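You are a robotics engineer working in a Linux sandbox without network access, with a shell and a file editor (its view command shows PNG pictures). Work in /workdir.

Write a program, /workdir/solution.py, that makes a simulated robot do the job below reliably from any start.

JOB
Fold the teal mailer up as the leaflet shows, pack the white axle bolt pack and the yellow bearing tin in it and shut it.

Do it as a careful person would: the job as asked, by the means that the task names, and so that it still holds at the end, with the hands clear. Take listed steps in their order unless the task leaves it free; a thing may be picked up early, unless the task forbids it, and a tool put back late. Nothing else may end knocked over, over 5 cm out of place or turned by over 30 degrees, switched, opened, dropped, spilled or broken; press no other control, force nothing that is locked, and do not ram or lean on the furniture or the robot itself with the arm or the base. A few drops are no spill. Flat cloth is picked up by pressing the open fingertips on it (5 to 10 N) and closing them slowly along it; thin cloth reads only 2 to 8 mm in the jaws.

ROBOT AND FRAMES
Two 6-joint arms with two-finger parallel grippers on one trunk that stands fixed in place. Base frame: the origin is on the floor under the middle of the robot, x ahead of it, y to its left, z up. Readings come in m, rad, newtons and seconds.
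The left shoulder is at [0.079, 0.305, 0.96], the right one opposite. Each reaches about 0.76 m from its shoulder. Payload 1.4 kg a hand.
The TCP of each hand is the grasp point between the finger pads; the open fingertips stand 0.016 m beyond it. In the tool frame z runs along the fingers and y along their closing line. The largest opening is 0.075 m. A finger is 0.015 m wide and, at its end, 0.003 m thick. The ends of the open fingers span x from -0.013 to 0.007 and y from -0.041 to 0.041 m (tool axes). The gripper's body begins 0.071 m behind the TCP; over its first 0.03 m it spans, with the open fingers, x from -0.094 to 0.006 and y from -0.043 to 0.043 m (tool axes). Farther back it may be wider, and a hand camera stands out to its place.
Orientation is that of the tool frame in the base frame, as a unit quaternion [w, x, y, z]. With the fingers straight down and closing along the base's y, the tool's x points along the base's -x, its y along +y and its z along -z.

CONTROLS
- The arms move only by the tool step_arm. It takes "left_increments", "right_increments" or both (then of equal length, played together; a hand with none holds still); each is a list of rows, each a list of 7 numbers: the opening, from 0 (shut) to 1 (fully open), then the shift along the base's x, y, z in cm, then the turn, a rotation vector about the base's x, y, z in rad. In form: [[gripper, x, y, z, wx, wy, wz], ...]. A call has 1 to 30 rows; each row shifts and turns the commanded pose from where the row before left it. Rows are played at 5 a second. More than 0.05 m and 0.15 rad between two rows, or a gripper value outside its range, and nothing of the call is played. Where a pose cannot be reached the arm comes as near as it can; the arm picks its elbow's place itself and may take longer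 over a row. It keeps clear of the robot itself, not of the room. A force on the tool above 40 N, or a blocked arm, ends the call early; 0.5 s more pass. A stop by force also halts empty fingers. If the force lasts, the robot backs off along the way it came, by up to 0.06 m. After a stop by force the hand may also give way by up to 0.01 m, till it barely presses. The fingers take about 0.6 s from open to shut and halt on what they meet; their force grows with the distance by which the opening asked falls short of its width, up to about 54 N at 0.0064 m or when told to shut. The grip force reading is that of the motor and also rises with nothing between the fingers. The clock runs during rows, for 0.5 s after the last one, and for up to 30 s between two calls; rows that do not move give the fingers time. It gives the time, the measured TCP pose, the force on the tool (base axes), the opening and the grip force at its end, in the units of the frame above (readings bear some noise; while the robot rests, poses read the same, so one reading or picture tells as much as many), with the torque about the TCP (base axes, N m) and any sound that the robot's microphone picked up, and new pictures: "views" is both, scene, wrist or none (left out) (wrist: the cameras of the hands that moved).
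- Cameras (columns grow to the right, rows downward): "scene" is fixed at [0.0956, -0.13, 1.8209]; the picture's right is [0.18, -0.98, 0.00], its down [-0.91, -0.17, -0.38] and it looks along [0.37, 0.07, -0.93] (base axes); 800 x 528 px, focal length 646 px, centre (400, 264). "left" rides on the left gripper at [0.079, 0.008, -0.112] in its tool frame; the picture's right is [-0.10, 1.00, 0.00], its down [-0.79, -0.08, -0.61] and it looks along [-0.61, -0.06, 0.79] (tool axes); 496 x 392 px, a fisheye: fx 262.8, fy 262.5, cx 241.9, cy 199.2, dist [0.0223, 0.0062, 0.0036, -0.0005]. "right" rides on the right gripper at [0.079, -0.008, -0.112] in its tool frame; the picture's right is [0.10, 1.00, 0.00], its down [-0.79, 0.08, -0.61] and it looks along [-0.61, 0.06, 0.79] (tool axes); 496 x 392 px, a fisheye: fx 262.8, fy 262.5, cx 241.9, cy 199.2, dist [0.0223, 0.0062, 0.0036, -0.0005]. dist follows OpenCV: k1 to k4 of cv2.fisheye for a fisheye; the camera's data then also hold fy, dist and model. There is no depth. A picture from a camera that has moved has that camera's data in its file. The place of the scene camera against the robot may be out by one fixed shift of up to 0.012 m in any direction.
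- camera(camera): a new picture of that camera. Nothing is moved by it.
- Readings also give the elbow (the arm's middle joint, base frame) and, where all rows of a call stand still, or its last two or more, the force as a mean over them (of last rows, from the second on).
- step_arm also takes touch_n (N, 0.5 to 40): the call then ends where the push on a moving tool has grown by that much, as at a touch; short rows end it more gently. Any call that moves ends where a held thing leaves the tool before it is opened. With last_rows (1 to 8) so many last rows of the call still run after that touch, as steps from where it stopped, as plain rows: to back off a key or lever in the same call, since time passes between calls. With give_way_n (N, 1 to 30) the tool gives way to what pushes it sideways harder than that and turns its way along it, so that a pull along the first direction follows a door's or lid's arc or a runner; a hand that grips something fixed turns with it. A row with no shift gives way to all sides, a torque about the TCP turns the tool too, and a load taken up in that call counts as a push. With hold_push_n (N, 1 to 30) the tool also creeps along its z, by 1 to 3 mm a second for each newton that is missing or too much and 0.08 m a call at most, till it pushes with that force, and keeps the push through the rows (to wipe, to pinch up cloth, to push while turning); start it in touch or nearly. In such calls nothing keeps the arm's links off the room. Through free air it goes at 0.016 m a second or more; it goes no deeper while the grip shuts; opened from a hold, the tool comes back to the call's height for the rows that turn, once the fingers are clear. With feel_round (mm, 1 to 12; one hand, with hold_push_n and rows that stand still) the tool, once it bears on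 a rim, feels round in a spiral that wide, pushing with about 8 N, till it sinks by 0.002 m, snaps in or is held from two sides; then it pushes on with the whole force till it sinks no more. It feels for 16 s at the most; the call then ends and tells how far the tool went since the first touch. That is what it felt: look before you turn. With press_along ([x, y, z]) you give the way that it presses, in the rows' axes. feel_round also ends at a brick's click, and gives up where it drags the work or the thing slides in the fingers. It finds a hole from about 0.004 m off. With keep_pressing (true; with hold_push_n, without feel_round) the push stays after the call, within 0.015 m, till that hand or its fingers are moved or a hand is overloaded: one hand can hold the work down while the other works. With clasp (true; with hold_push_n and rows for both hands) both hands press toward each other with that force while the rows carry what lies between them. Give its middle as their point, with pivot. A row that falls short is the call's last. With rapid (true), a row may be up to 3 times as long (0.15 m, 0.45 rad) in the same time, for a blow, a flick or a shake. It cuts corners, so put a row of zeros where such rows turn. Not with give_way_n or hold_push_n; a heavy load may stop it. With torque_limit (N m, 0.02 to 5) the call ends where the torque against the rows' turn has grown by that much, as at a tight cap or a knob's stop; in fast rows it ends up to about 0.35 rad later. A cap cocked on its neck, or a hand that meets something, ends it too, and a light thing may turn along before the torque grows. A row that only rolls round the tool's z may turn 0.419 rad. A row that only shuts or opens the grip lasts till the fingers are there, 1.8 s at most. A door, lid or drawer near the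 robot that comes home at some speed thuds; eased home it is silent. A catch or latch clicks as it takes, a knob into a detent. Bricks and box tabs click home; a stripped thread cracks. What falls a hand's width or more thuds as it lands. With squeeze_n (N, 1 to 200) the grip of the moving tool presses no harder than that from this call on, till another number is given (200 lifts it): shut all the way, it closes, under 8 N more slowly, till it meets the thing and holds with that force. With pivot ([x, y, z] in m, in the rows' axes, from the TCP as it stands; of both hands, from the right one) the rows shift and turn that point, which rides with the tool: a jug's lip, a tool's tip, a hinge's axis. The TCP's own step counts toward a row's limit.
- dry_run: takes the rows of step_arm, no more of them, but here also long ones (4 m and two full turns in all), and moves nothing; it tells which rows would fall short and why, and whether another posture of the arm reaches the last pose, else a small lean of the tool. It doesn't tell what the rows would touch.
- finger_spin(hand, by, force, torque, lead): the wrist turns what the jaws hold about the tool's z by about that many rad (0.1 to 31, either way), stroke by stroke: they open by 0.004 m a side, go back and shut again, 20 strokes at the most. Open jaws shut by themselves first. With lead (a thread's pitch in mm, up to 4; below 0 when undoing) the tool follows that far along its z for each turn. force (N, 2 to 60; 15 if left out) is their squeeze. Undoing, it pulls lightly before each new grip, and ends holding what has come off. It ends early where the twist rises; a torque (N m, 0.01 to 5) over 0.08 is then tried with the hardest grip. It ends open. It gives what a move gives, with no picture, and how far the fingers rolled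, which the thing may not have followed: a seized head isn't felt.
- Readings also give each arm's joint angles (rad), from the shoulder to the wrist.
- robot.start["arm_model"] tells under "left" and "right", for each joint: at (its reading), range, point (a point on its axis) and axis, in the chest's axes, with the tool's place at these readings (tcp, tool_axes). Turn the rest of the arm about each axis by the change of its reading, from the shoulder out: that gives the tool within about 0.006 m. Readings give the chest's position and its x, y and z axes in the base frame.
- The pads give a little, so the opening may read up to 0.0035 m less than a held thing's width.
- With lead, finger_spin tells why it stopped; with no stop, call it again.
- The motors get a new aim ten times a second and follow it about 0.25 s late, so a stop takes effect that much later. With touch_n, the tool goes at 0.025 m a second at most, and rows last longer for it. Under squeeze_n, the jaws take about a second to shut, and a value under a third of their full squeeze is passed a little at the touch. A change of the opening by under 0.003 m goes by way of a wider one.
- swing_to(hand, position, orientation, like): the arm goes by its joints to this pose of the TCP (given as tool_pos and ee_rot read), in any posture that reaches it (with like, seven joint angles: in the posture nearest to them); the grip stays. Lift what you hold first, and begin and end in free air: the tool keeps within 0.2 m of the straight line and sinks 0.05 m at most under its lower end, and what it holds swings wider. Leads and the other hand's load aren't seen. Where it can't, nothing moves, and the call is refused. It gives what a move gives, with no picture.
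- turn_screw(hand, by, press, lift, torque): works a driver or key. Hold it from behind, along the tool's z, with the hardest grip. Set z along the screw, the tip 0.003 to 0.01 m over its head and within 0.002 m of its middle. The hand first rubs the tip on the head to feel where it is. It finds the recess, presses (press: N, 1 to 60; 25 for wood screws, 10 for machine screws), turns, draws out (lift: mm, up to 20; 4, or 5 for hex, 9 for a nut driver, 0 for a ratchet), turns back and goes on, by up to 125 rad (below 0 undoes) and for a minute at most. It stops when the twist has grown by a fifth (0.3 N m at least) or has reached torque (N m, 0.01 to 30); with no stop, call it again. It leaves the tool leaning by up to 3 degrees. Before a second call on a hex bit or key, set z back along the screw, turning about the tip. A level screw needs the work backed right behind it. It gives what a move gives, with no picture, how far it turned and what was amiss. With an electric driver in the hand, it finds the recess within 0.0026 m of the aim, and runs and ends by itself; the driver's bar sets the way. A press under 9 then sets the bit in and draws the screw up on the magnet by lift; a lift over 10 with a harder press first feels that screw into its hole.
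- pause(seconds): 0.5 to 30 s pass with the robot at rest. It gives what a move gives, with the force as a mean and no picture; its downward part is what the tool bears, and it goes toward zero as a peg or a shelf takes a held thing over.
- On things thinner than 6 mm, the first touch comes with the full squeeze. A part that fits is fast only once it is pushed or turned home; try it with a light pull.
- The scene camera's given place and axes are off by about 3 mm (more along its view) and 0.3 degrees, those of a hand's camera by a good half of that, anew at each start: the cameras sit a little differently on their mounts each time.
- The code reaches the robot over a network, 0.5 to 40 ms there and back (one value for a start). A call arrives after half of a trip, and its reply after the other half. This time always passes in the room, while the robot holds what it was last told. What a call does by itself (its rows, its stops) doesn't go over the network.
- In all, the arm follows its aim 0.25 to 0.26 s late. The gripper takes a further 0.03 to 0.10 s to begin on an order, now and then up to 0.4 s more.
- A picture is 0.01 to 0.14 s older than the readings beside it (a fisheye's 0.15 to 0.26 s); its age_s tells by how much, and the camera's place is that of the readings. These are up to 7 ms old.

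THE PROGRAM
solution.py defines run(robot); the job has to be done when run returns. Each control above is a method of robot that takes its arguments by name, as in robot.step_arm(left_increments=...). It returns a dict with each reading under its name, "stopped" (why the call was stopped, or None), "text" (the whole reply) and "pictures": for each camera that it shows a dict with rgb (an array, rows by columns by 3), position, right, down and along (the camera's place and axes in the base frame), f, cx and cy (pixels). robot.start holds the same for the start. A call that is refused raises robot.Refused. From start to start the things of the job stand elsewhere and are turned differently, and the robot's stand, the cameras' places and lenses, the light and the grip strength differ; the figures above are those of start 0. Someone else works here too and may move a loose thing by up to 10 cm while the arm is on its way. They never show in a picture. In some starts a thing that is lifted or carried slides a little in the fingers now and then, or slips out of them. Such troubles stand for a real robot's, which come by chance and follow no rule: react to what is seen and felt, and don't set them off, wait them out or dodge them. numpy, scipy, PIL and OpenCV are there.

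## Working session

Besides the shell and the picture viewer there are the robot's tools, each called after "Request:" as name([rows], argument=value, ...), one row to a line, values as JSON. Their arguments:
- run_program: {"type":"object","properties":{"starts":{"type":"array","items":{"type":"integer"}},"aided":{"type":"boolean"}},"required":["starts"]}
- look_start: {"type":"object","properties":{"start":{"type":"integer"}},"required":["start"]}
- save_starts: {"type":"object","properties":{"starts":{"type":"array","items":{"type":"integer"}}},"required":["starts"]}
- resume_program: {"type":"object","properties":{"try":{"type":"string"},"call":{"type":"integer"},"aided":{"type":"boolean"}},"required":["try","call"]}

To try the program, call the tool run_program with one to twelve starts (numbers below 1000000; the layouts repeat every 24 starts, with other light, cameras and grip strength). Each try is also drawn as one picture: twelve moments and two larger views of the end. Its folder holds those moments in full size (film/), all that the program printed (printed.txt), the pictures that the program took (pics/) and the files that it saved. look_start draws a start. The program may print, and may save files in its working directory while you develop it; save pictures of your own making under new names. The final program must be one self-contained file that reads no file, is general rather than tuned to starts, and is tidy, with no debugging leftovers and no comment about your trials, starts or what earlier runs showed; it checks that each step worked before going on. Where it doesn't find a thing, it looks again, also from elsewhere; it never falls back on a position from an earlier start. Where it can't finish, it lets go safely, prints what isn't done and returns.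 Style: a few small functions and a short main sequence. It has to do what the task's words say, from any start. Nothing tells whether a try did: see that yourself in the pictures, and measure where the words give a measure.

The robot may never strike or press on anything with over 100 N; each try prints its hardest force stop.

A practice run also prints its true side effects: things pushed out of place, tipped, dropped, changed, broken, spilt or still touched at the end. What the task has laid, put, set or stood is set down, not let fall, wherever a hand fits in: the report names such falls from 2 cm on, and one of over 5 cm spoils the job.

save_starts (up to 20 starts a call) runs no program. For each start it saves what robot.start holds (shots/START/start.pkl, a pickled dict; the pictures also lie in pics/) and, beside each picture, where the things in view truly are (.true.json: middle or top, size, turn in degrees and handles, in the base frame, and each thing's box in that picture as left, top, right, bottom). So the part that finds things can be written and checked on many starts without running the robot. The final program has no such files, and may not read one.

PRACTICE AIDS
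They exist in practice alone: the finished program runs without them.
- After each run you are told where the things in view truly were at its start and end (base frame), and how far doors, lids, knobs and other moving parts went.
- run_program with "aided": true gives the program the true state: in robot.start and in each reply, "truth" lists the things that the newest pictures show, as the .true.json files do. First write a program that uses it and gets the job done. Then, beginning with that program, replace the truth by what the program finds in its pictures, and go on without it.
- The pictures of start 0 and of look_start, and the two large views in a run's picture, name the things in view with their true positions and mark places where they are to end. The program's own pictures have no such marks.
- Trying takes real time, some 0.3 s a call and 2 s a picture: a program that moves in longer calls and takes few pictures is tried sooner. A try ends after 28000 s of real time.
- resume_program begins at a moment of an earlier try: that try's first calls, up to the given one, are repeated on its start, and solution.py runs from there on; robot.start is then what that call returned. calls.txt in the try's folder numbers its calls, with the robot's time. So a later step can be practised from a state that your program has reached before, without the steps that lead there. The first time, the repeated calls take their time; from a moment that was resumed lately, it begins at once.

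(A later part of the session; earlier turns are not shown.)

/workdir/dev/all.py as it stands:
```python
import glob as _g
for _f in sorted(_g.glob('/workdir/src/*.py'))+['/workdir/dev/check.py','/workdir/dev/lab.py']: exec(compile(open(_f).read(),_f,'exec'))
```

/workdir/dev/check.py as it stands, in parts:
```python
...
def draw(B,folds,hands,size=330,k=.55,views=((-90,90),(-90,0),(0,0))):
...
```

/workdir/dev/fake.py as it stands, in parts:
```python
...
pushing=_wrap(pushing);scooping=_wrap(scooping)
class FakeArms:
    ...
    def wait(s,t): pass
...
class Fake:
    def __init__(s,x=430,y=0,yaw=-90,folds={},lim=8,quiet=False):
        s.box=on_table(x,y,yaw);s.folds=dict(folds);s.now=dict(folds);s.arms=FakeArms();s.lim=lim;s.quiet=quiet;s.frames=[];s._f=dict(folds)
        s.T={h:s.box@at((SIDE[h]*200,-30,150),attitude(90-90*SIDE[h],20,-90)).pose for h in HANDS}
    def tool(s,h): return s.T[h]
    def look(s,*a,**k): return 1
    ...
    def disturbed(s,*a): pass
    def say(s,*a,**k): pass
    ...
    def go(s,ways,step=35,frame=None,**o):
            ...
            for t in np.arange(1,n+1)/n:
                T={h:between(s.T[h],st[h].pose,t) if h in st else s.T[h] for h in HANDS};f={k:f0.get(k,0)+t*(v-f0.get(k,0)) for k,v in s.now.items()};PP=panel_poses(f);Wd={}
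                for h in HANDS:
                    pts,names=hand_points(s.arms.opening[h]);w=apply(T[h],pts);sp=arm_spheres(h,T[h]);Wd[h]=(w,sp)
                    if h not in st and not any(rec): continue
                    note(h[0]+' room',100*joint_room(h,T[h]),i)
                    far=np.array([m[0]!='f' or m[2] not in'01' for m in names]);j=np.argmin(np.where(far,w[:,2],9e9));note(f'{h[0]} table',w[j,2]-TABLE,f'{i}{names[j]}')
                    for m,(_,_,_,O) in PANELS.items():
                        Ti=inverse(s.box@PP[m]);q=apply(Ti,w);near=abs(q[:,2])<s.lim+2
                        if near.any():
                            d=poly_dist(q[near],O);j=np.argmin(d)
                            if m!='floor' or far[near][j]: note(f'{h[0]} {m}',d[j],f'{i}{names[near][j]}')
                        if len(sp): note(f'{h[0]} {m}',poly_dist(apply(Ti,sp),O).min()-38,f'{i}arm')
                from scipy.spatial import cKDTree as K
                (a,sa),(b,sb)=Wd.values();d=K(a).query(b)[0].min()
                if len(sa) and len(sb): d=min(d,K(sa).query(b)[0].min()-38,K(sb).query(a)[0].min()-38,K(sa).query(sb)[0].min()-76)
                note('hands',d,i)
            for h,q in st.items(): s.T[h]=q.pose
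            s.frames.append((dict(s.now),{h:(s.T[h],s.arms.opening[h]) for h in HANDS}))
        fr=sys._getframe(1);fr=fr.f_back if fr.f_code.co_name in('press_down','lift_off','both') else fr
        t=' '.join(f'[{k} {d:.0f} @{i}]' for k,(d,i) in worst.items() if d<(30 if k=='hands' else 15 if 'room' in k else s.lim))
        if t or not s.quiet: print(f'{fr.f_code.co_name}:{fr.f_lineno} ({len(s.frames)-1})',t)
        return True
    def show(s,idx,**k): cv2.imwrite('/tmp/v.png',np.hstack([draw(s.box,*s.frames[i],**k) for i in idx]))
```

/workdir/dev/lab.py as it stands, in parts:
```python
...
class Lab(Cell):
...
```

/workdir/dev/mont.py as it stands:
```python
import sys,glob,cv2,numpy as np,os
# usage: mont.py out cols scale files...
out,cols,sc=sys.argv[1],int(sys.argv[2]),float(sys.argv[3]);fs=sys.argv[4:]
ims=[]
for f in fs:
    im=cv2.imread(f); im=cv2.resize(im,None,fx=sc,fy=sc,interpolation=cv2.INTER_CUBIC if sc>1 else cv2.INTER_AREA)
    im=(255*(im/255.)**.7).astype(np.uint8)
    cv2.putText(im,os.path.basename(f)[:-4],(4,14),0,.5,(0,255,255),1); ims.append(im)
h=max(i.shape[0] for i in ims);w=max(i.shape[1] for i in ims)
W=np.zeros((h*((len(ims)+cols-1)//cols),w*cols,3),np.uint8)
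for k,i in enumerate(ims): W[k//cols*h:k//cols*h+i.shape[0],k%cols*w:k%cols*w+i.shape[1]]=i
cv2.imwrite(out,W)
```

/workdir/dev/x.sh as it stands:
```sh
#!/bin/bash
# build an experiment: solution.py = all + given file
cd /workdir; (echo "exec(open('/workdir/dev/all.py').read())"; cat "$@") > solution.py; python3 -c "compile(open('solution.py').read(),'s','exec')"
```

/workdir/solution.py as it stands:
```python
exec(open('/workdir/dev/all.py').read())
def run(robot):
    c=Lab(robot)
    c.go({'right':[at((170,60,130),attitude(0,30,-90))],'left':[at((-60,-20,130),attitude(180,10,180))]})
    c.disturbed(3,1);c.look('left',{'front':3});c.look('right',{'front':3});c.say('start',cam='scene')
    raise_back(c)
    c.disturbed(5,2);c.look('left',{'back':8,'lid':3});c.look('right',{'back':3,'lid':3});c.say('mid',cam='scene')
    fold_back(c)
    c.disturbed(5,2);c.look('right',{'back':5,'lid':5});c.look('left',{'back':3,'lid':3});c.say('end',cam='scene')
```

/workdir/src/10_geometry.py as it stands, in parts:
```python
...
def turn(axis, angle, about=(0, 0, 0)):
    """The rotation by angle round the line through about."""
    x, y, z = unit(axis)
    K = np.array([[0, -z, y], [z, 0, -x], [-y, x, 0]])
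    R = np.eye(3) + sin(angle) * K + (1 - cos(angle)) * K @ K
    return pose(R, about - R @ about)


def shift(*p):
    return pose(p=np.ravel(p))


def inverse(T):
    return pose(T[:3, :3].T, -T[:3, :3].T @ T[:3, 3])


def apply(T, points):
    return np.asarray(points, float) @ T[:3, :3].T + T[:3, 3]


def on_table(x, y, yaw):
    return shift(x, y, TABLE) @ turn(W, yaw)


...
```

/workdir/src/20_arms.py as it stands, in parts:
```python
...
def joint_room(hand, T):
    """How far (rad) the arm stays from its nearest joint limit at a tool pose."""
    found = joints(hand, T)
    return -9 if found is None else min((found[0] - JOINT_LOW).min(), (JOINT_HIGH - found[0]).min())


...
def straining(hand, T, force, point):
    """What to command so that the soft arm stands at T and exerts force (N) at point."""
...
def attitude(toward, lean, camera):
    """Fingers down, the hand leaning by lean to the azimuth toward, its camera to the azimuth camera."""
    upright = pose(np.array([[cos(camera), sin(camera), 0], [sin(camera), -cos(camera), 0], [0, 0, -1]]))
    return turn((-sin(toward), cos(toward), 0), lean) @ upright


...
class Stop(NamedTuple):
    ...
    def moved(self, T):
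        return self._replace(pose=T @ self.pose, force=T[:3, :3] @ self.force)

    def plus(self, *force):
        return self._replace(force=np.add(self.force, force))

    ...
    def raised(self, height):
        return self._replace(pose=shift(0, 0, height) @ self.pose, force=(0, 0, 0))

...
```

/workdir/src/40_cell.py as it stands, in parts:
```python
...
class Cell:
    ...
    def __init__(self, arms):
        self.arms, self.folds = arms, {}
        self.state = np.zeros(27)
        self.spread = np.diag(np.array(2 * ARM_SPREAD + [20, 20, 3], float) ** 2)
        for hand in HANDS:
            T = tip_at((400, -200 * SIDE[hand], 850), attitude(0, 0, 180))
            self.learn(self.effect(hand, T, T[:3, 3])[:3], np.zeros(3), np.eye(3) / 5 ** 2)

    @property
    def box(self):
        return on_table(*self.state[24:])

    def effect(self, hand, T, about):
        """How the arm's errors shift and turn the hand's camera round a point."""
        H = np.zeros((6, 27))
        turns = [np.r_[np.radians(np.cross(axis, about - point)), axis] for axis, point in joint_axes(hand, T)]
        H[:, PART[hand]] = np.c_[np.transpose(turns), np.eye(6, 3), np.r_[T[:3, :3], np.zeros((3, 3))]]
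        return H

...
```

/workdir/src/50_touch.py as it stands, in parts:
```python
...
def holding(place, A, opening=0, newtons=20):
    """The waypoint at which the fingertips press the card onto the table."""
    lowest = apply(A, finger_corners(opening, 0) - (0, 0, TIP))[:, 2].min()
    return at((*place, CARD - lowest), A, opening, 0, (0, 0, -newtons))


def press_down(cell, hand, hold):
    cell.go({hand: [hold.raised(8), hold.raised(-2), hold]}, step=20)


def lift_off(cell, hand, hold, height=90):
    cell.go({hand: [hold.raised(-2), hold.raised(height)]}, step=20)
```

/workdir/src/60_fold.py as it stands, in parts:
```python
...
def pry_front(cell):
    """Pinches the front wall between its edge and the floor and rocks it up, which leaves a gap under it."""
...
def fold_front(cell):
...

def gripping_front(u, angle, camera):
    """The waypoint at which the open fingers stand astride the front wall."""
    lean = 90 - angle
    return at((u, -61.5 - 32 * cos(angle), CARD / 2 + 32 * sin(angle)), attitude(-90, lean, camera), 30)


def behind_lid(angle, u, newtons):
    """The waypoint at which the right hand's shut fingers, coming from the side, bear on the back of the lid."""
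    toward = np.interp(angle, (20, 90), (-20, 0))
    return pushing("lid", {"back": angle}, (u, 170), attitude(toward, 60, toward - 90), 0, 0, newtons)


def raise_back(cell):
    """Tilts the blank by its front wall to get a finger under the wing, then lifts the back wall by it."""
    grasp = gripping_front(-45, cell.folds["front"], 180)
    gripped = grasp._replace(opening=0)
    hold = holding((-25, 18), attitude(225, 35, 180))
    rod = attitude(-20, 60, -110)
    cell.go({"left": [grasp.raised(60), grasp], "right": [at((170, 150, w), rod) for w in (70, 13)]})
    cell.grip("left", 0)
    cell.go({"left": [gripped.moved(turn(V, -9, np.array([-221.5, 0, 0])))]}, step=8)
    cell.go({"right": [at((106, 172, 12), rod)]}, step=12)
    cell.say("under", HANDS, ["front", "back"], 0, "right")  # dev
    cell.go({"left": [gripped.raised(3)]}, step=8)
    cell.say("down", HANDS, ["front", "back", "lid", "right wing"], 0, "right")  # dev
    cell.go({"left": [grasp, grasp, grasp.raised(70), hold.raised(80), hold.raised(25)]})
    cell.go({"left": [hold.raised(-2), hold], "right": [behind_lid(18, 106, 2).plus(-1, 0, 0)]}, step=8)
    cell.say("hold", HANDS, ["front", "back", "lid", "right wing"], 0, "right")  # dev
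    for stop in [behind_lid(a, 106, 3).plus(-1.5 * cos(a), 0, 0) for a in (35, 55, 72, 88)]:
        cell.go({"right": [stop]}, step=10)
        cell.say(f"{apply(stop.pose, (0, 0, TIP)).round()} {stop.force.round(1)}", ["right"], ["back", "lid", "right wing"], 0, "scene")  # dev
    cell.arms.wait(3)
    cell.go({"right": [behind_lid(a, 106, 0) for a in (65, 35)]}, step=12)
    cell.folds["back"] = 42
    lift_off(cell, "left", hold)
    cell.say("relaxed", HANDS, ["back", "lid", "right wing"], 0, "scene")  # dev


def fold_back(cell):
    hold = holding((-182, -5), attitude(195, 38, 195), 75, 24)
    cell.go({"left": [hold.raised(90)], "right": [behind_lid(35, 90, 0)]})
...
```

View /workdir/runs/031_start4/film.png

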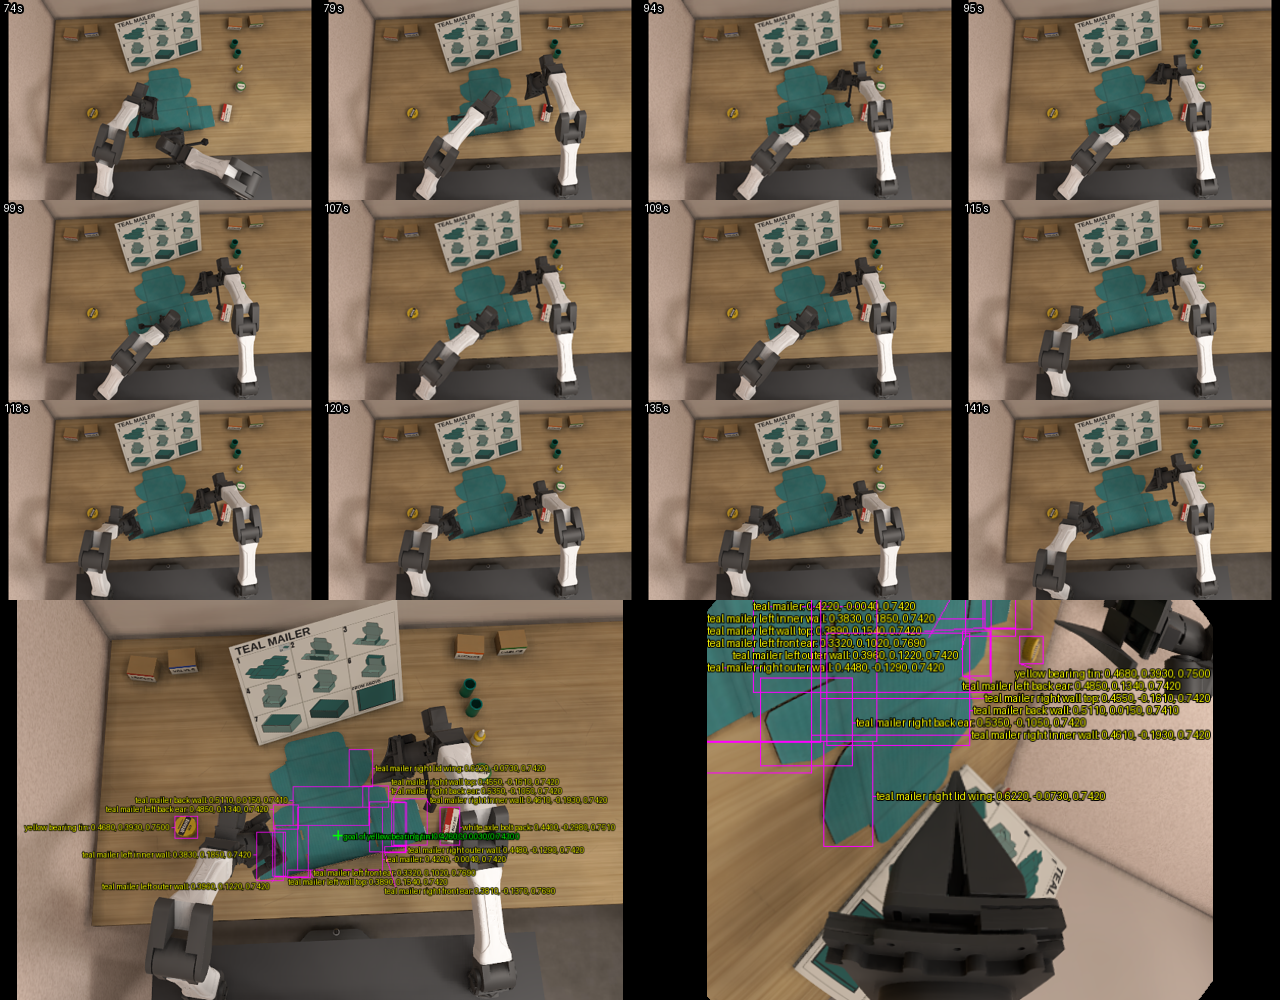

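```bash
cd /workdir; cat > /tmp/a.py <<'E'
exec(open('/workdir/dev/all.py').read());exec(open('/workdir/dev/fake.py').read())
import itertools
def rod(a,u=82,lean=70,tw=0,n=2.7): return pushing("lid",{"back":a},(u,190),attitude(tw,lean,tw-90),0,0,n)
R=[at((190,190,22),attitude(0,70,-90)),at((82,190,22),attitude(0,70,-90))]+[rod(a) for a in(15,35,55,75,95,115,137)]
g=gripping_front(-35,80,180)
L=[g,g.moved(turn(V,-12,np.array([-221.5,0,0]))),holding((-25,18),attitude(225,35,180),0,14),holding((-182,-5),attitude(195,38,195),75,16)]
res=[]
for x,y,yaw in itertools.product((370,400,430),(-50,0,50,100),(-90,-105,-120,-135,-150)):
    B=on_table(x,y,yaw)
    f=lambda h,S:[round(100*joint_room(h,(lambda q:straining(h,q.pose,q.force,apply(q.pose,q.point)))(s.moved(B)))) for s in S]
    r,l=f('right',R),f('left',L)
    res.append((min(r+l),x,y,yaw,r,l))
for r in sorted(res,reverse=True)[:20]: print(r)
E
python3 /tmp/a.py
```

```text
(34, 430, 50, -105, [34, 45, 42, 42, 44, 47, 50, 55, 61], [93, 84, 83, 48])
(34, 430, 0, -120, [37, 52, 49, 50, 52, 56, 62, 51, 37], [71, 62, 65, 34])
(34, 400, 50, -105, [34, 45, 43, 43, 44, 47, 51, 57, 57], [97, 89, 82, 48])
(34, 370, 50, -105, [34, 46, 43, 43, 45, 48, 52, 59, 44], [87, 79, 70, 48])
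(33, 430, 100, -105, [39, 52, 49, 49, 51, 55, 59, 65, 69], [82, 71, 72, 33])
(33, 430, -50, -120, [33, 44, 41, 42, 43, 46, 51, 51, 36], [79, 72, 74, 47])
(32, 430, 0, -105, [32, 39, 36, 36, 37, 39, 42, 45, 50], [98, 95, 93, 64])
(32, 400, 100, -105, [39, 53, 50, 50, 52, 56, 61, 68, 59], [81, 75, 73, 32])
(32, 400, 0, -105, [32, 39, 36, 36, 37, 40, 42, 46, 51], [101, 100, 95, 65])
(32, 400, -50, -105, [32, 34, 32, 32, 32, 34, 35, 37, 41], [91, 99, 105, 81])
(31, 370, 100, -90, [31, 40, 37, 37, 38, 40, 42, 46, 50], [80, 68, 55, 58])
(31, 370, 0, -105, [31, 39, 36, 36, 37, 40, 42, 47, 41], [105, 94, 84, 66])
(31, 370, -50, -105, [32, 34, 31, 31, 32, 33, 35, 37, 41], [95, 102, 100, 83])
(30, 370, 100, -105, [39, 54, 51, 51, 53, 58, 63, 66, 48], [71, 68, 60, 30])
(25, 400, 0, -120, [36, 52, 49, 49, 51, 57, 54, 39, 25], [76, 67, 69, 35])
(24, 400, -50, -120, [32, 43, 40, 41, 42, 46, 50, 39, 24], [85, 77, 78, 49])
(21, 430, 50, -120, [44, 61, 58, 59, 61, 67, 70, 56, 35], [60, 50, 54, 21])
(21, 400, 50, -120, [43, 61, 58, 59, 62, 68, 57, 44, 25], [66, 55, 58, 21])
(13, 370, 50, -120, [41, 61, 59, 59, 62, 62, 44, 32, 13], [72, 60, 62, 21])
(12, 370, -50, -120, [32, 42, 39, 40, 41, 45, 44, 26, 12], [91, 83, 82, 51])
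```

```bash
cd /workdir; python3 - <<'E'
s=open('src/60_fold.py').read()
s=s[:s.index("def gripping_front")]+'''def gripping_front(u, angle, camera):
    """The waypoint at which the open fingers stand astride the front wall."""
    return at((u, -61.5 - 32 * cos(angle), CARD / 2 + 32 * sin(angle)), attitude(-90, 90 - angle, camera), 30)


def take_front(cell, hand, u=35):
    """Grips the front wall on the hand's own side of the notch."""
    grasp = gripping_front(SIDE[hand] * u, cell.folds["front"], 90 - 90 * SIDE[hand])
    cell.go({hand: [grasp.raised(70), grasp]})
    cell.grip(hand, 0)
    return grasp._replace(opening=0)


def let_go(cell, hand, grip, height=70):
    grasp = grip._replace(opening=30)
    cell.go({hand: [grip, grasp, grasp, grasp.raised(height)]})


def slide_to(cell, hand, grip, *place):
    """Slides the gripped mailer over the table to x, y and yaw."""
    cell.go({hand: [grip.raised(2)]}, step=20, frame=on_table(*place))
    cell.state[24:] = place
    cell.disturbed(4, 2)
    cell.look(hand, {"front": 4})


ROD = attitude(0, 70, -90)


def behind_lid(angle, newtons, u=82):
    """The waypoint at which the right hand's shut fingers, coming from the side, bear on the back of the lid."""
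    return pushing("lid", {"back": angle, "lid": 3 * newtons, "right wing": 20}, (u, 190), ROD, 0, 0, newtons)


def raise_back(cell):
    """Tilts the blank by its front wall to get a finger under the lid, then lifts the back wall by it."""
    hold = holding((-20, 20), attitude(225, 35, 180), 0, 13)
    cell.go({"right": [at((200, 150, 100), ROD)]})
    grip = take_front(cell, "left")
    slide_to(cell, "left", grip, 400, 20, -107)
    cell.go({"left": [grip.moved(turn(V, -12, np.array([-221.5, 0, 0])))],
             "right": [at((180, 190, w), ROD) for w in (70, 23)]}, step=15)
    cell.go({"right": [at((78, 190, 23), ROD)]}, step=15)
    cell.say("under", HANDS, ["front", "back"], 0, "right")  # dev
    cell.go({"left": [grip.raised(4)]}, step=8)
    cell.say("down", HANDS, ["front", "back", "lid", "right wing"], 0, "right")  # dev
    let_go(cell, "left", grip.raised(4))
    cell.say("free", HANDS, ["front", "back", "lid", "right wing"], 0, "right")  # dev
    cell.go({"left": [hold.raised(80), hold.raised(25)]})
    cell.go({"left": [hold.raised(-2), hold], "right": [behind_lid(10, 1.5)]}, step=6)
    cell.say("hold", HANDS, ["front", "back", "lid", "right wing"], 0, "right")  # dev
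    for stop in [behind_lid(a, n) for a, n in ((30, 2), (50, 2.3), (68, 2.3), (84, 2.3))]:
        cell.go({"right": [stop]}, step=10)
        cell.say(f"{apply(stop.pose, (0, 0, TIP)).round()} {stop.force.round(1)}", ["right"], ["back", "lid", "right wing"], 0, "scene")  # dev
    cell.arms.wait(3)
    cell.go({"right": [behind_lid(a, 0) for a in (65, 35)]}, step=12)
    cell.folds["back"] = 42
    lift_off(cell, "left", hold)
    cell.say("relaxed", HANDS, ["back", "lid", "right wing"], 0, "scene")  # dev


def fold_back(cell):
    hold = holding((-182, -5), attitude(195, 38, 195), 75, 16)
    cell.go({"left": [hold.raised(90)]})
    press_down(cell, "left", hold)
    for stop in [behind_lid(a, n).plus(0, 0, -1.2 * (a > 90)) for a, n in ((55, .5), (75, 1.5), (95, 2.2), (115, 2.3), (135, 2.3))]:
        cell.go({"right": [stop]}, step=10)
        cell.say(f"{apply(stop.pose, (0, 0, TIP)).round()} {stop.force.round(1)}", ["right"], ["back", "lid", "right wing"], 0, "scene")  # dev
    cell.arms.wait(15)
    cell.say("held", HANDS, ["back", "lid", "right wing", "left wing"], 0, "scene")  # dev
    cell.go({"right": [behind_lid(a, 0) for a in (115, 95, 72)] + [behind_lid(72, 0).moved(shift(110, 0, 20))]}, step=15)
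    cell.folds["back"] = 80
    lift_off(cell, "left", hold)
'''
open('src/60_fold.py','w').write(s)
s=open('src/50_touch.py').read()
s=s.replace("cell.go({hand: [hold.raised(8), hold.raised(-2), hold]}, step=20)","cell.go({hand: [hold.raised(10)]})\n    cell.go({hand: [hold.raised(-2), hold]}, step=8)")
open('src/50_touch.py','w').write(s)
s=open('dev/fake.py').read()
s=s.replace("s.box=on_table(x,y,yaw);","s.state=np.r_[np.zeros(24),x,y,yaw];").replace("    def tool(s,h)","    @property\n    def box(s): return on_table(*s.state[24:])\n    def tool(s,h)").replace("Ti=inverse(s.box@PP[m])","Ti=inverse(F@PP[m])").replace("s.frames.append((dict(s.now),","s.frames.append((F,dict(s.now),").replace("draw(s.box,*s.frames[i],**k)","draw(*s.frames[i],**k)")
s=s.replace("if t or not s.quiet: print","t=' '.join(f'[{k} {d:.0f} @{i}]' for k,(d,i) in worst.items() if d<(30 if k=='hands' else 15 if 'room' in k else s.lim) and not(s.quiet and str(i)[-3:] in('f-0','f+0')and d>-1.3))\n        if t or not s.quiet: print")
open('dev/fake.py','w').write(s)
E
cat > dev/t.py <<'E'
exec(open('/workdir/dev/all.py').read());exec(open('/workdir/dev/fake.py').read())
c=Fake(430,20,-107,quiet=True)
pry_front(c);c.folds['front']=16;fold_front(c)
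raise_back(c);fold_back(c)
E
python3 dev/t.py
cat > dev/e11.py <<'E'
def run(robot):
    c=Lab(robot)
    c.go({'right':[at((170,60,130),attitude(0,30,-90))],'left':[at((-60,-20,130),attitude(180,10,180))]})
    c.disturbed(3,1);c.look('left',{'front':3});c.look('right',{'front':3})
    raise_back(c)
    c.disturbed(5,2);c.look('left',{'back':8,'lid':3});c.say('mid',cam='scene')
    fold_back(c)
    c.disturbed(5,2);c.look('right',{'back':5,'lid':5});c.look('left',{'back':3,'lid':3});c.say('end',cam='scene')
E
dev/x.sh dev/e11.py
```

```text
pry_front:17 (10) [r front -1 @0f+0]
raise_back:88 (47) [l front -1 @0f-0]
raise_back:92 (49) [l front -1 @0f-0]
raise_back:97 (57) [r table -20 @0body] [r right wing -1 @0f+1]
raise_back:100 (58) [r table -2 @0body]
```

```bash
cd /workdir; python3 - <<'E'
s=open('src/60_fold.py').read()
a=s.index('    return pushing("lid", {"back": angle, "lid": 3')
b=s.index('\n',a)
s=s[:a]+'''    stop = at((u, 61.5 + 130 * cos(angle), 130 * sin(angle)), ROD)
    return stop.plus(0, -newtons * sin(angle), newtons * cos(angle))'''+s[b:]
s=s.replace("behind_lid(10, 1.5)","behind_lid(11, 1)").replace("(30, 2), (50, 2.3), (68, 2.3), (84, 2.3)","(28, 2), (46, 2.3), (64, 2.3), (82, 2.3)")
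s=s.replace("for a in (65, 35)]","for a in (60, 30)]").replace("for a in (115, 95, 72)] + [behind_lid(72, 0)","for a in (115, 95, 68)] + [behind_lid(68, 0)")
open('src/60_fold.py','w').write(s)
E
python3 dev/t.py
```

```text
pry_front:17 (10) [r front -1 @0f+0]
raise_back:89 (47) [l front -1 @0f-0]
raise_back:93 (49) [l front -1 @0f-0]
fold_back:115 (70) [r right wing -1 @0f+2]
```

Request:
resume_program(try="029_start4", call=66, aided=true)

```text
start 4: the program ran to its end; ended at 154 s after 56 calls; force stops 0; side effects: none; picture: runs/032_start4/film.png
truly, at the start (base frame, m): teal mailer middle [0.408, -0.007, 0.741], turned -87.0 degrees; white axle bolt pack middle [0.44, -0.298, 0.751], turned -17.0 degrees; teal mailer inside top [0.412, -0.006, 0.743], turned -87.0 degrees; yellow bearing tin middle [0.468, 0.393, 0.75], turned 156.0 degrees; teal mailer right front ear middle [0.325, -0.133, 0.741], turned to -0.0 degrees (shut 90.0, open 0.0); teal mailer left inner wall middle [0.398, 0.186, 0.741], turned to 0.0 degrees (shut 90.0, open 0.0); teal mailer front wall middle [0.318, -0.011, 0.741], turned to 0.0 degrees (shut 90.0, open 0.0); teal mailer left wall top middle [0.4, 0.154, 0.741], turned to 0.0 degrees (shut 90.0, open 0.0); teal mailer left front ear middle [0.313, 0.111, 0.741], turned to -0.0 degrees (shut 90.0, open 0.0); teal mailer left outer wall middle [0.402, 0.121, 0.741], turned to 0.0 degrees (shut 90.0, open 0.0); teal mailer right outer wall middle [0.415, -0.134, 0.741], turned to 0.0 degrees (shut 90.0, open 0.0); teal mailer right wall top middle [0.417, -0.167, 0.741], turned to 0.0 degrees (shut 90.0, open 0.0); teal mailer right inner wall middle [0.418, -0.199, 0.741], turned to 0.0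 degrees (shut 90.0, open 0.0); teal mailer left back ear middle [0.492, 0.12, 0.741], turned to 0.0 degrees (shut 90.0, open 0.0); teal mailer right back ear middle [0.504, -0.124, 0.741], turned to 0.0 degrees (shut 90.0, open 0.0); teal mailer back wall middle [0.499, -0.002, 0.741], turned to -0.0 degrees (shut 90.0, open 0.0)
truly, at the end (base frame, m): teal mailer middle [0.407, 0.032, 0.742], turned -103.0 degrees; white axle bolt pack middle [0.462, -0.296, 0.751], turned -17.0 degrees; teal mailer inside top [0.411, 0.031, 0.743], turned -103.0 degrees; yellow bearing tin middle [0.468, 0.393, 0.75], turned 156.0 degrees; teal mailer left inner wall middle [0.452, 0.22, 0.742], turned to 0.6 degrees (shut 90.0, open 0.0); teal mailer left wall top middle [0.444, 0.188, 0.742], turned to -0.3 degrees (shut 90.0, open 0.0); teal mailer right lid wing middle [0.468, -0.094, 0.859], turned to 12.3 degrees (shut 90.0, open 0.0); teal mailer left front ear middle [0.37, 0.166, 0.769], turned to -1.1 degrees (shut 90.0, open 0.0); teal mailer left outer wall middle [0.436, 0.156, 0.742], turned to -0.1 degrees (shut 90.0, open 0.0); teal mailer left back ear middle [0.503, 0.135, 0.769], turned to -0.6 degrees (shut 90.0, open 0.0); teal mailer left lid wing middle [0.523, 0.116, 0.858], turned to -0.6 degrees (shut 90.0, open 0.0); teal mailer right back ear middle [0.446, -0.103, 0.769], turned to -0.2 degrees (shut 90.0, open 0.0); teal mailer right inner wall middle [0.362, -0.156, 0.742], turned to 0.0 degrees (shut 90.0, open 0.0); teal mailer right wall top middle [0.369, -0.125, 0.742], turned to 0.0 degrees (shut 90.0, open 0.0); teal mailer right outer wall middle [0.377, -0.093, 0.742], turned to 0.4 degrees (shut 90.0, open 0.0); teal mailer front wall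 middle [0.342, 0.047, 0.77], turned to 80.0 degrees (shut 90.0, open 0.0)
truly, parts that move: teal mailer right front ear turns from 90 (shut) to 0 (open) degrees: -0 at the start, -1.2 to -0 on the way, -1.1 at the end; teal mailer left inner wall turns from 90 (shut) to 0 (open) degrees: 0 at the start, 0 to 1.2 on the way, 0.6 at the end; teal mailer front wall turns from 90 (shut) to 0 (open) degrees: 0 at the start, 0 to 92.7 on the way, 80 at the end; teal mailer left wall top turns from 90 (shut) to 0 (open) degrees: 0 at the start, -0.5 to 1.5 on the way, -0.3 at the end; teal mailer left front ear turns from 90 (shut) to 0 (open) degrees: -0 at the start, -1.2 to -0 on the way, -1.1 at the end; teal mailer left outer wall turns from 90 (shut) to 0 (open) degrees: 0 at the start, -1.3 to 2.1 on the way, -0.1 at the end; teal mailer right outer wall turns from 90 (shut) to 0 (open) degrees: 0 at the start, 0 to 0.4 on the way, 0.4 at the end; teal mailer right wall top turns from 90 (shut) to 0 (open) degrees: 0 at the start, 0 to 0 on the way, 0 at the end
 w2.5g52 F[3,2,0] D[1.8,0.8,-2.1] r[80,196,32] w0.1g40 F[-2,3,0] D[-6.0,5.9,-5.7] box(-11,-3,2,t13,z17) front=93 back=1 lid=0 right wing=3
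#83 t93 free: l[-36,-69,104] w29.7g0 F[1,1,2] D[-0.0,-0.0,1.3] r[80,196,32] w0.1g40 F[-1,3,-1] D[-5.9,6.0,-5.7] box(-14,-4,2,t11,z15) front=80 back=1 lid=0 right wing=2
#86 t100 hold: l[-20,21,3] w0.0g40 F[2,6,-21] D[2.9,7.9,-22.1] r[81,195,29] w0.1g40 F[-1,-3,2] D[-4.2,5.0,-3.0] box(-15,-0,3) front=80 back=13 lid=7 right wing=17
#88 t101 [ 82. 176.  61.] [ 0.  -0.9  1.8]: r[84,182,58] w0.1g40 F[-1,-3,4] D[-4.4,3.2,-0.1] box(-15,-0,3) back=21 lid=7 right wing=29
#90 t103 [ 82. 152.  94.] [ 0.  -1.7  1.6]: r[86,157,89] w0.1g40 F[-1,-3,2] D[-4.0,1.1,0.3] box(-15,-0,3) back=40 lid=8 right wing=27
#92 t104 [ 82. 118. 117.] [ 0.  -2.1  1. ]: r[84,123,118] w0.1g40 F[-1,-3,4] D[-4.3,1.3,-1.5] box(-15,-0,3) back=62 lid=8 right wing=20
#94 t106 [ 82.  80. 129.] [ 0.  -2.3  0.3]: r[82,82,133] w0.1g40 F[-2,-1,2] D[-3.0,0.2,-2.7] box(-15,-0,3) back=83 lid=8 right wing=16
#98 t115 relaxed: l[-21,19,94] w0.0g40 F[0,0,1] D[0.3,-0.6,0.9] r[80,180,73] w0.1g40 F[-1,2,0] D[-3.8,5.2,-4.5] box(-15,-0,3) back=41 lid=1 right wing=12
  look4 l 0.65 moved(-7,3,3.4) back:42(41) lid:1(1)
#101 t116 mid: l[-13,15,95] w0.0g40 F[0,0,1] D[0.2,-0.6,0.9] r[97,171,73] w0.1g40 F[1,3,-1] D[-3.5,5.4,-4.5] box(-8,-3,0) front=80 back=41 right wing=12
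#106 t123 [ 82. 136. 106.] [ 0.  -0.4  0.3]: r[84,145,111] w0.1g40 F[0,-2,1] D[-3.9,2.4,-1.9] box(-8,-3,0,t4,z11) back=51 lid=1 right wing=16
#108 t125 [ 82.  95. 126.] [ 0.  -1.4  0.4]: r[82,101,130] w0.1g40 F[1,-7,2] D[-1.4,-0.6,-1.2] box(-8,-3,0,t5,z11) back=72 lid=3 right wing=15
#110 t127 [ 82.  50. 130.] [ 0.  -2.2 -1.4]: r[85,52,127] w0.1g40 F[-1,-1,2] D[-4.8,0.9,-3.5] box(-8,-3,0) back=95 lid=5 right wing=14
#112 t128 [ 82.   7. 118.] [ 0.  -2.1 -2.2]: r[83,9,115] w0.1g40 F[0,-2,0] D[-2.7,-0.4,-4.3] box(-8,-3,0) back~95 lid=5 right wing=13
#114 t130 [ 82. -30.  92.] [ 0.  -1.6 -2.8]: r[84,-20,97] w0.1g40 F[-1,-4,-3] D[-6.2,-0.1,-9.2] box(-8,-3,0) back~95 lid=5 right wing=13
#116 t145 held: l[-185,-6,4] w75.0g0 F[1,1,-18] D[1.3,3.1,-20.4] r[84,-21,96] w0.1g41 F[-1,-2,-3] D[-6.3,0.2,-9.3] box(-8,-3,0) back~95 lid=5 right wing=13 left wing=-9
  look5 r 0.79 moved(-4,2,-0.6) back:75(74?) lid:0(5?)
  look6 l 0.76 moved(-1,-2,0.2) back:74(74?) lid:0(5?)
#122 t154 end: l[-176,-8,95] w75.1g0 F[0,1,1] D[0.4,0.2,0.9] r[195,116,146] w0.1g40 F[0,1,1] D[-4.1,6.9,-4.9] box(-3,-4,0) front=80 back~74 lid~5 right wing=12
```

```bash
cd /workdir; head -9 runs/032_start4/printed.txt | cut -c1-220; python3 dev/mont.py /tmp/m.png 3 0.85 runs/032_start4/fit00[3456].jpg $(ls runs/032_start4/pics/*_scene.png | tail -2)
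```

```text
resumed 66
  look1 l 0.94 moved(1,-1,0.0) front:79(80)
  look2 r 0.93 moved(-0,1,0.1) front:80(80)
LIMIT right [ 599. -208.  845.] -9
  | right hand out of reach, approached as far as the arm can: row 2 (row 2: joint 4 at its end (1 is at the shoulder); short by 0.02 m and 0.122 rad)
  look3 l 0.88 moved(1,4,0.6) front:80(79)
#79 t90 under: l[-48,-68,69] w2.5g52 F[-2,-1,0] D[-0.1,0.1,1.0] r[80,196,32] w0.1g40 F[-2,3,-1] D[-6.8,7.0,-6.4] box(-10,-5,0,t11,z39) front=79 back=1
#81 t91 down: l[-38,-67,38] w2.5g52 F[3,2,0] D[1.8,0.8,-2.1] r[80,196,32] w0.1g40 F[-2,3,0] D[-6.0,5.9,-5.7] box(-11,-3,2,t13,z17) front=93 back=1 lid=0 right wing=3
#83 t93 free: l[-36,-69,104] w29.7g0 F[1,1,2] D[-0.0,-0.0,1.3] r[80,196,32] w0.1g40 F[-1,3,-1] D[-5.9,6.0,-5.7] box(-14,-4,2,t11,z15) front=80 back=1 lid=0 right wing=2
```

View /tmp/m.png

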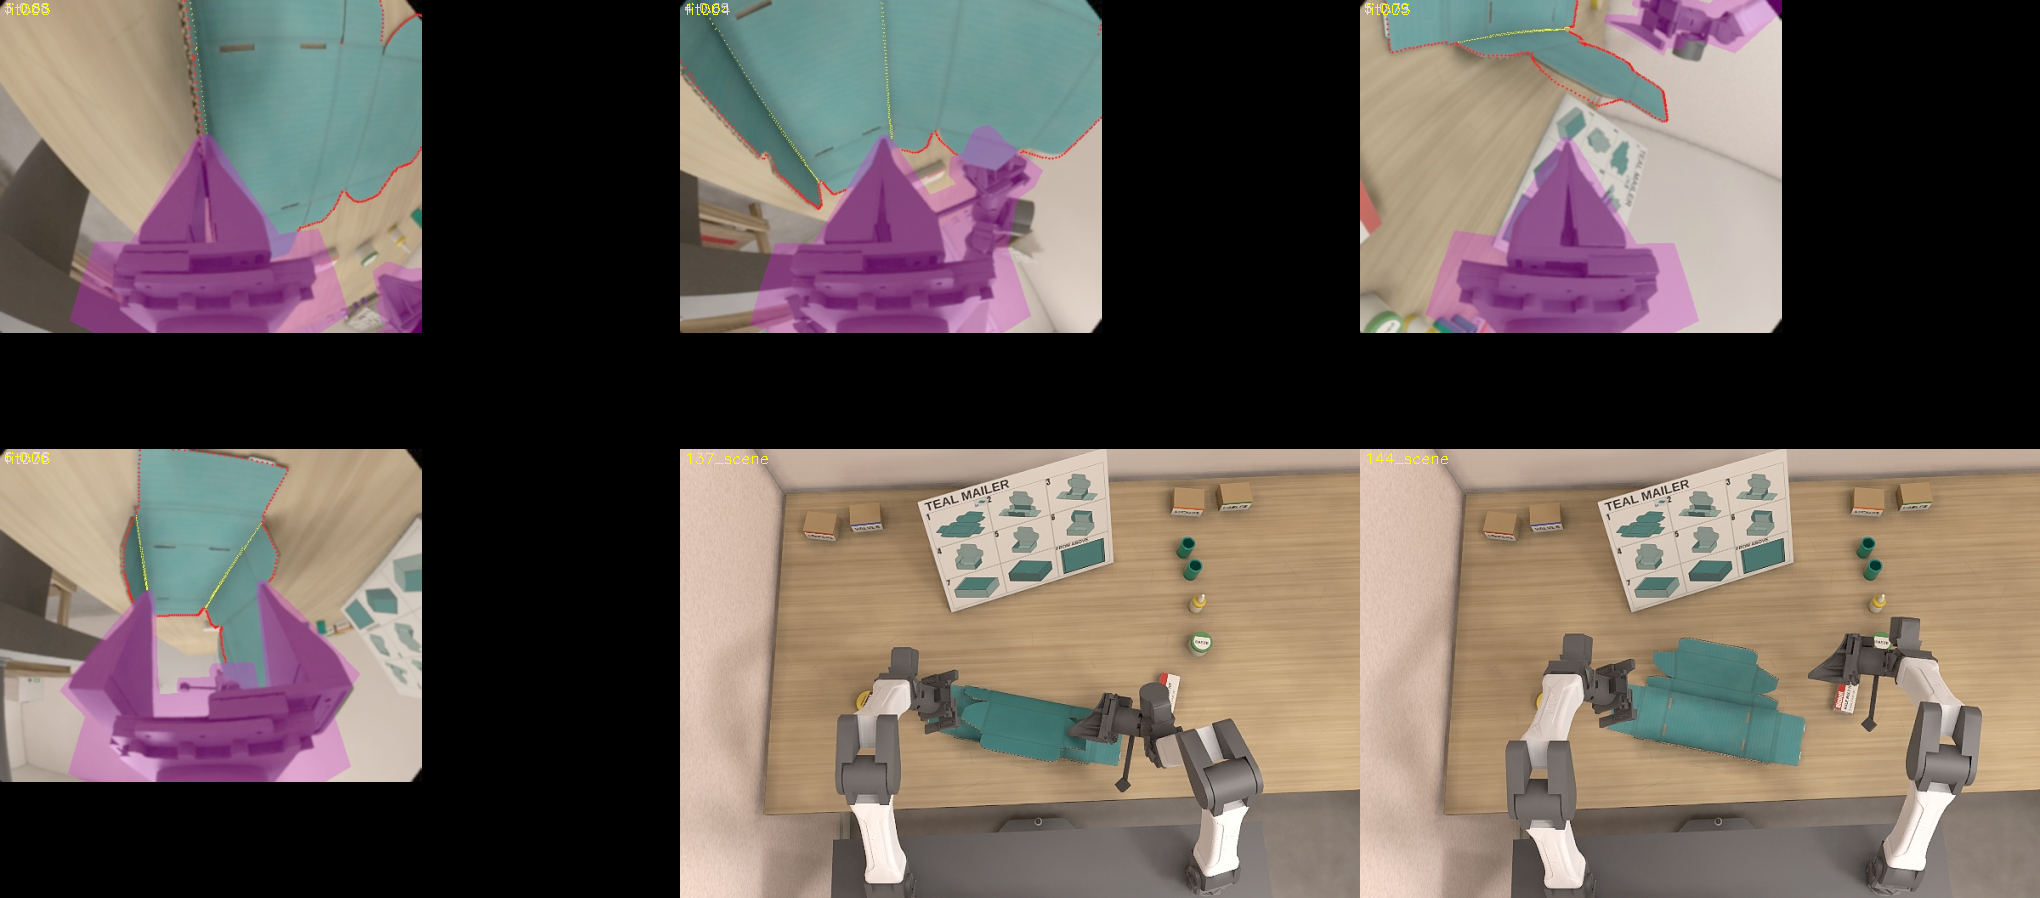

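```bash
cd /workdir; python3 - <<'E'
import cv2
a=cv2.imread('runs/032_start4/pics/137_scene.png')[200:430,180:620]
cv2.imwrite('/tmp/m.png',cv2.resize(a,None,fx=2.4,fy=2.4,interpolation=cv2.INTER_CUBIC))
E
ls runs/032_start4/film; tail -22 runs/032_start4/calls.txt | cut -c1-100
```

```text
00_74s.png
01_80s.png
02_93s.png
03_101s.png
04_104s.png
05_112s.png
06_123s.png
07_125s.png
08_128s.png
09_145s.png
10_154s.png
11_154s.png
101 116.1 s camera
102 117.9 s step_arm
103 119.0 s step_arm
104 121.5 s step_arm
105 123.2 s step_arm
106 123.2 s camera
107 124.8 s step_arm
108 124.8 s camera
109 126.6 s step_arm
110 126.6 s camera
111 128.1 s step_arm
112 128.2 s camera
113 129.7 s step_arm
114 129.7 s camera
115 145.2 s pause
116 145.2 s camera
117 150.1 s step_arm
118 152.4 s step_arm
119 153.6 s pause
120 153.6 s camera
121 153.8 s camera
122 154.0 s camera
```

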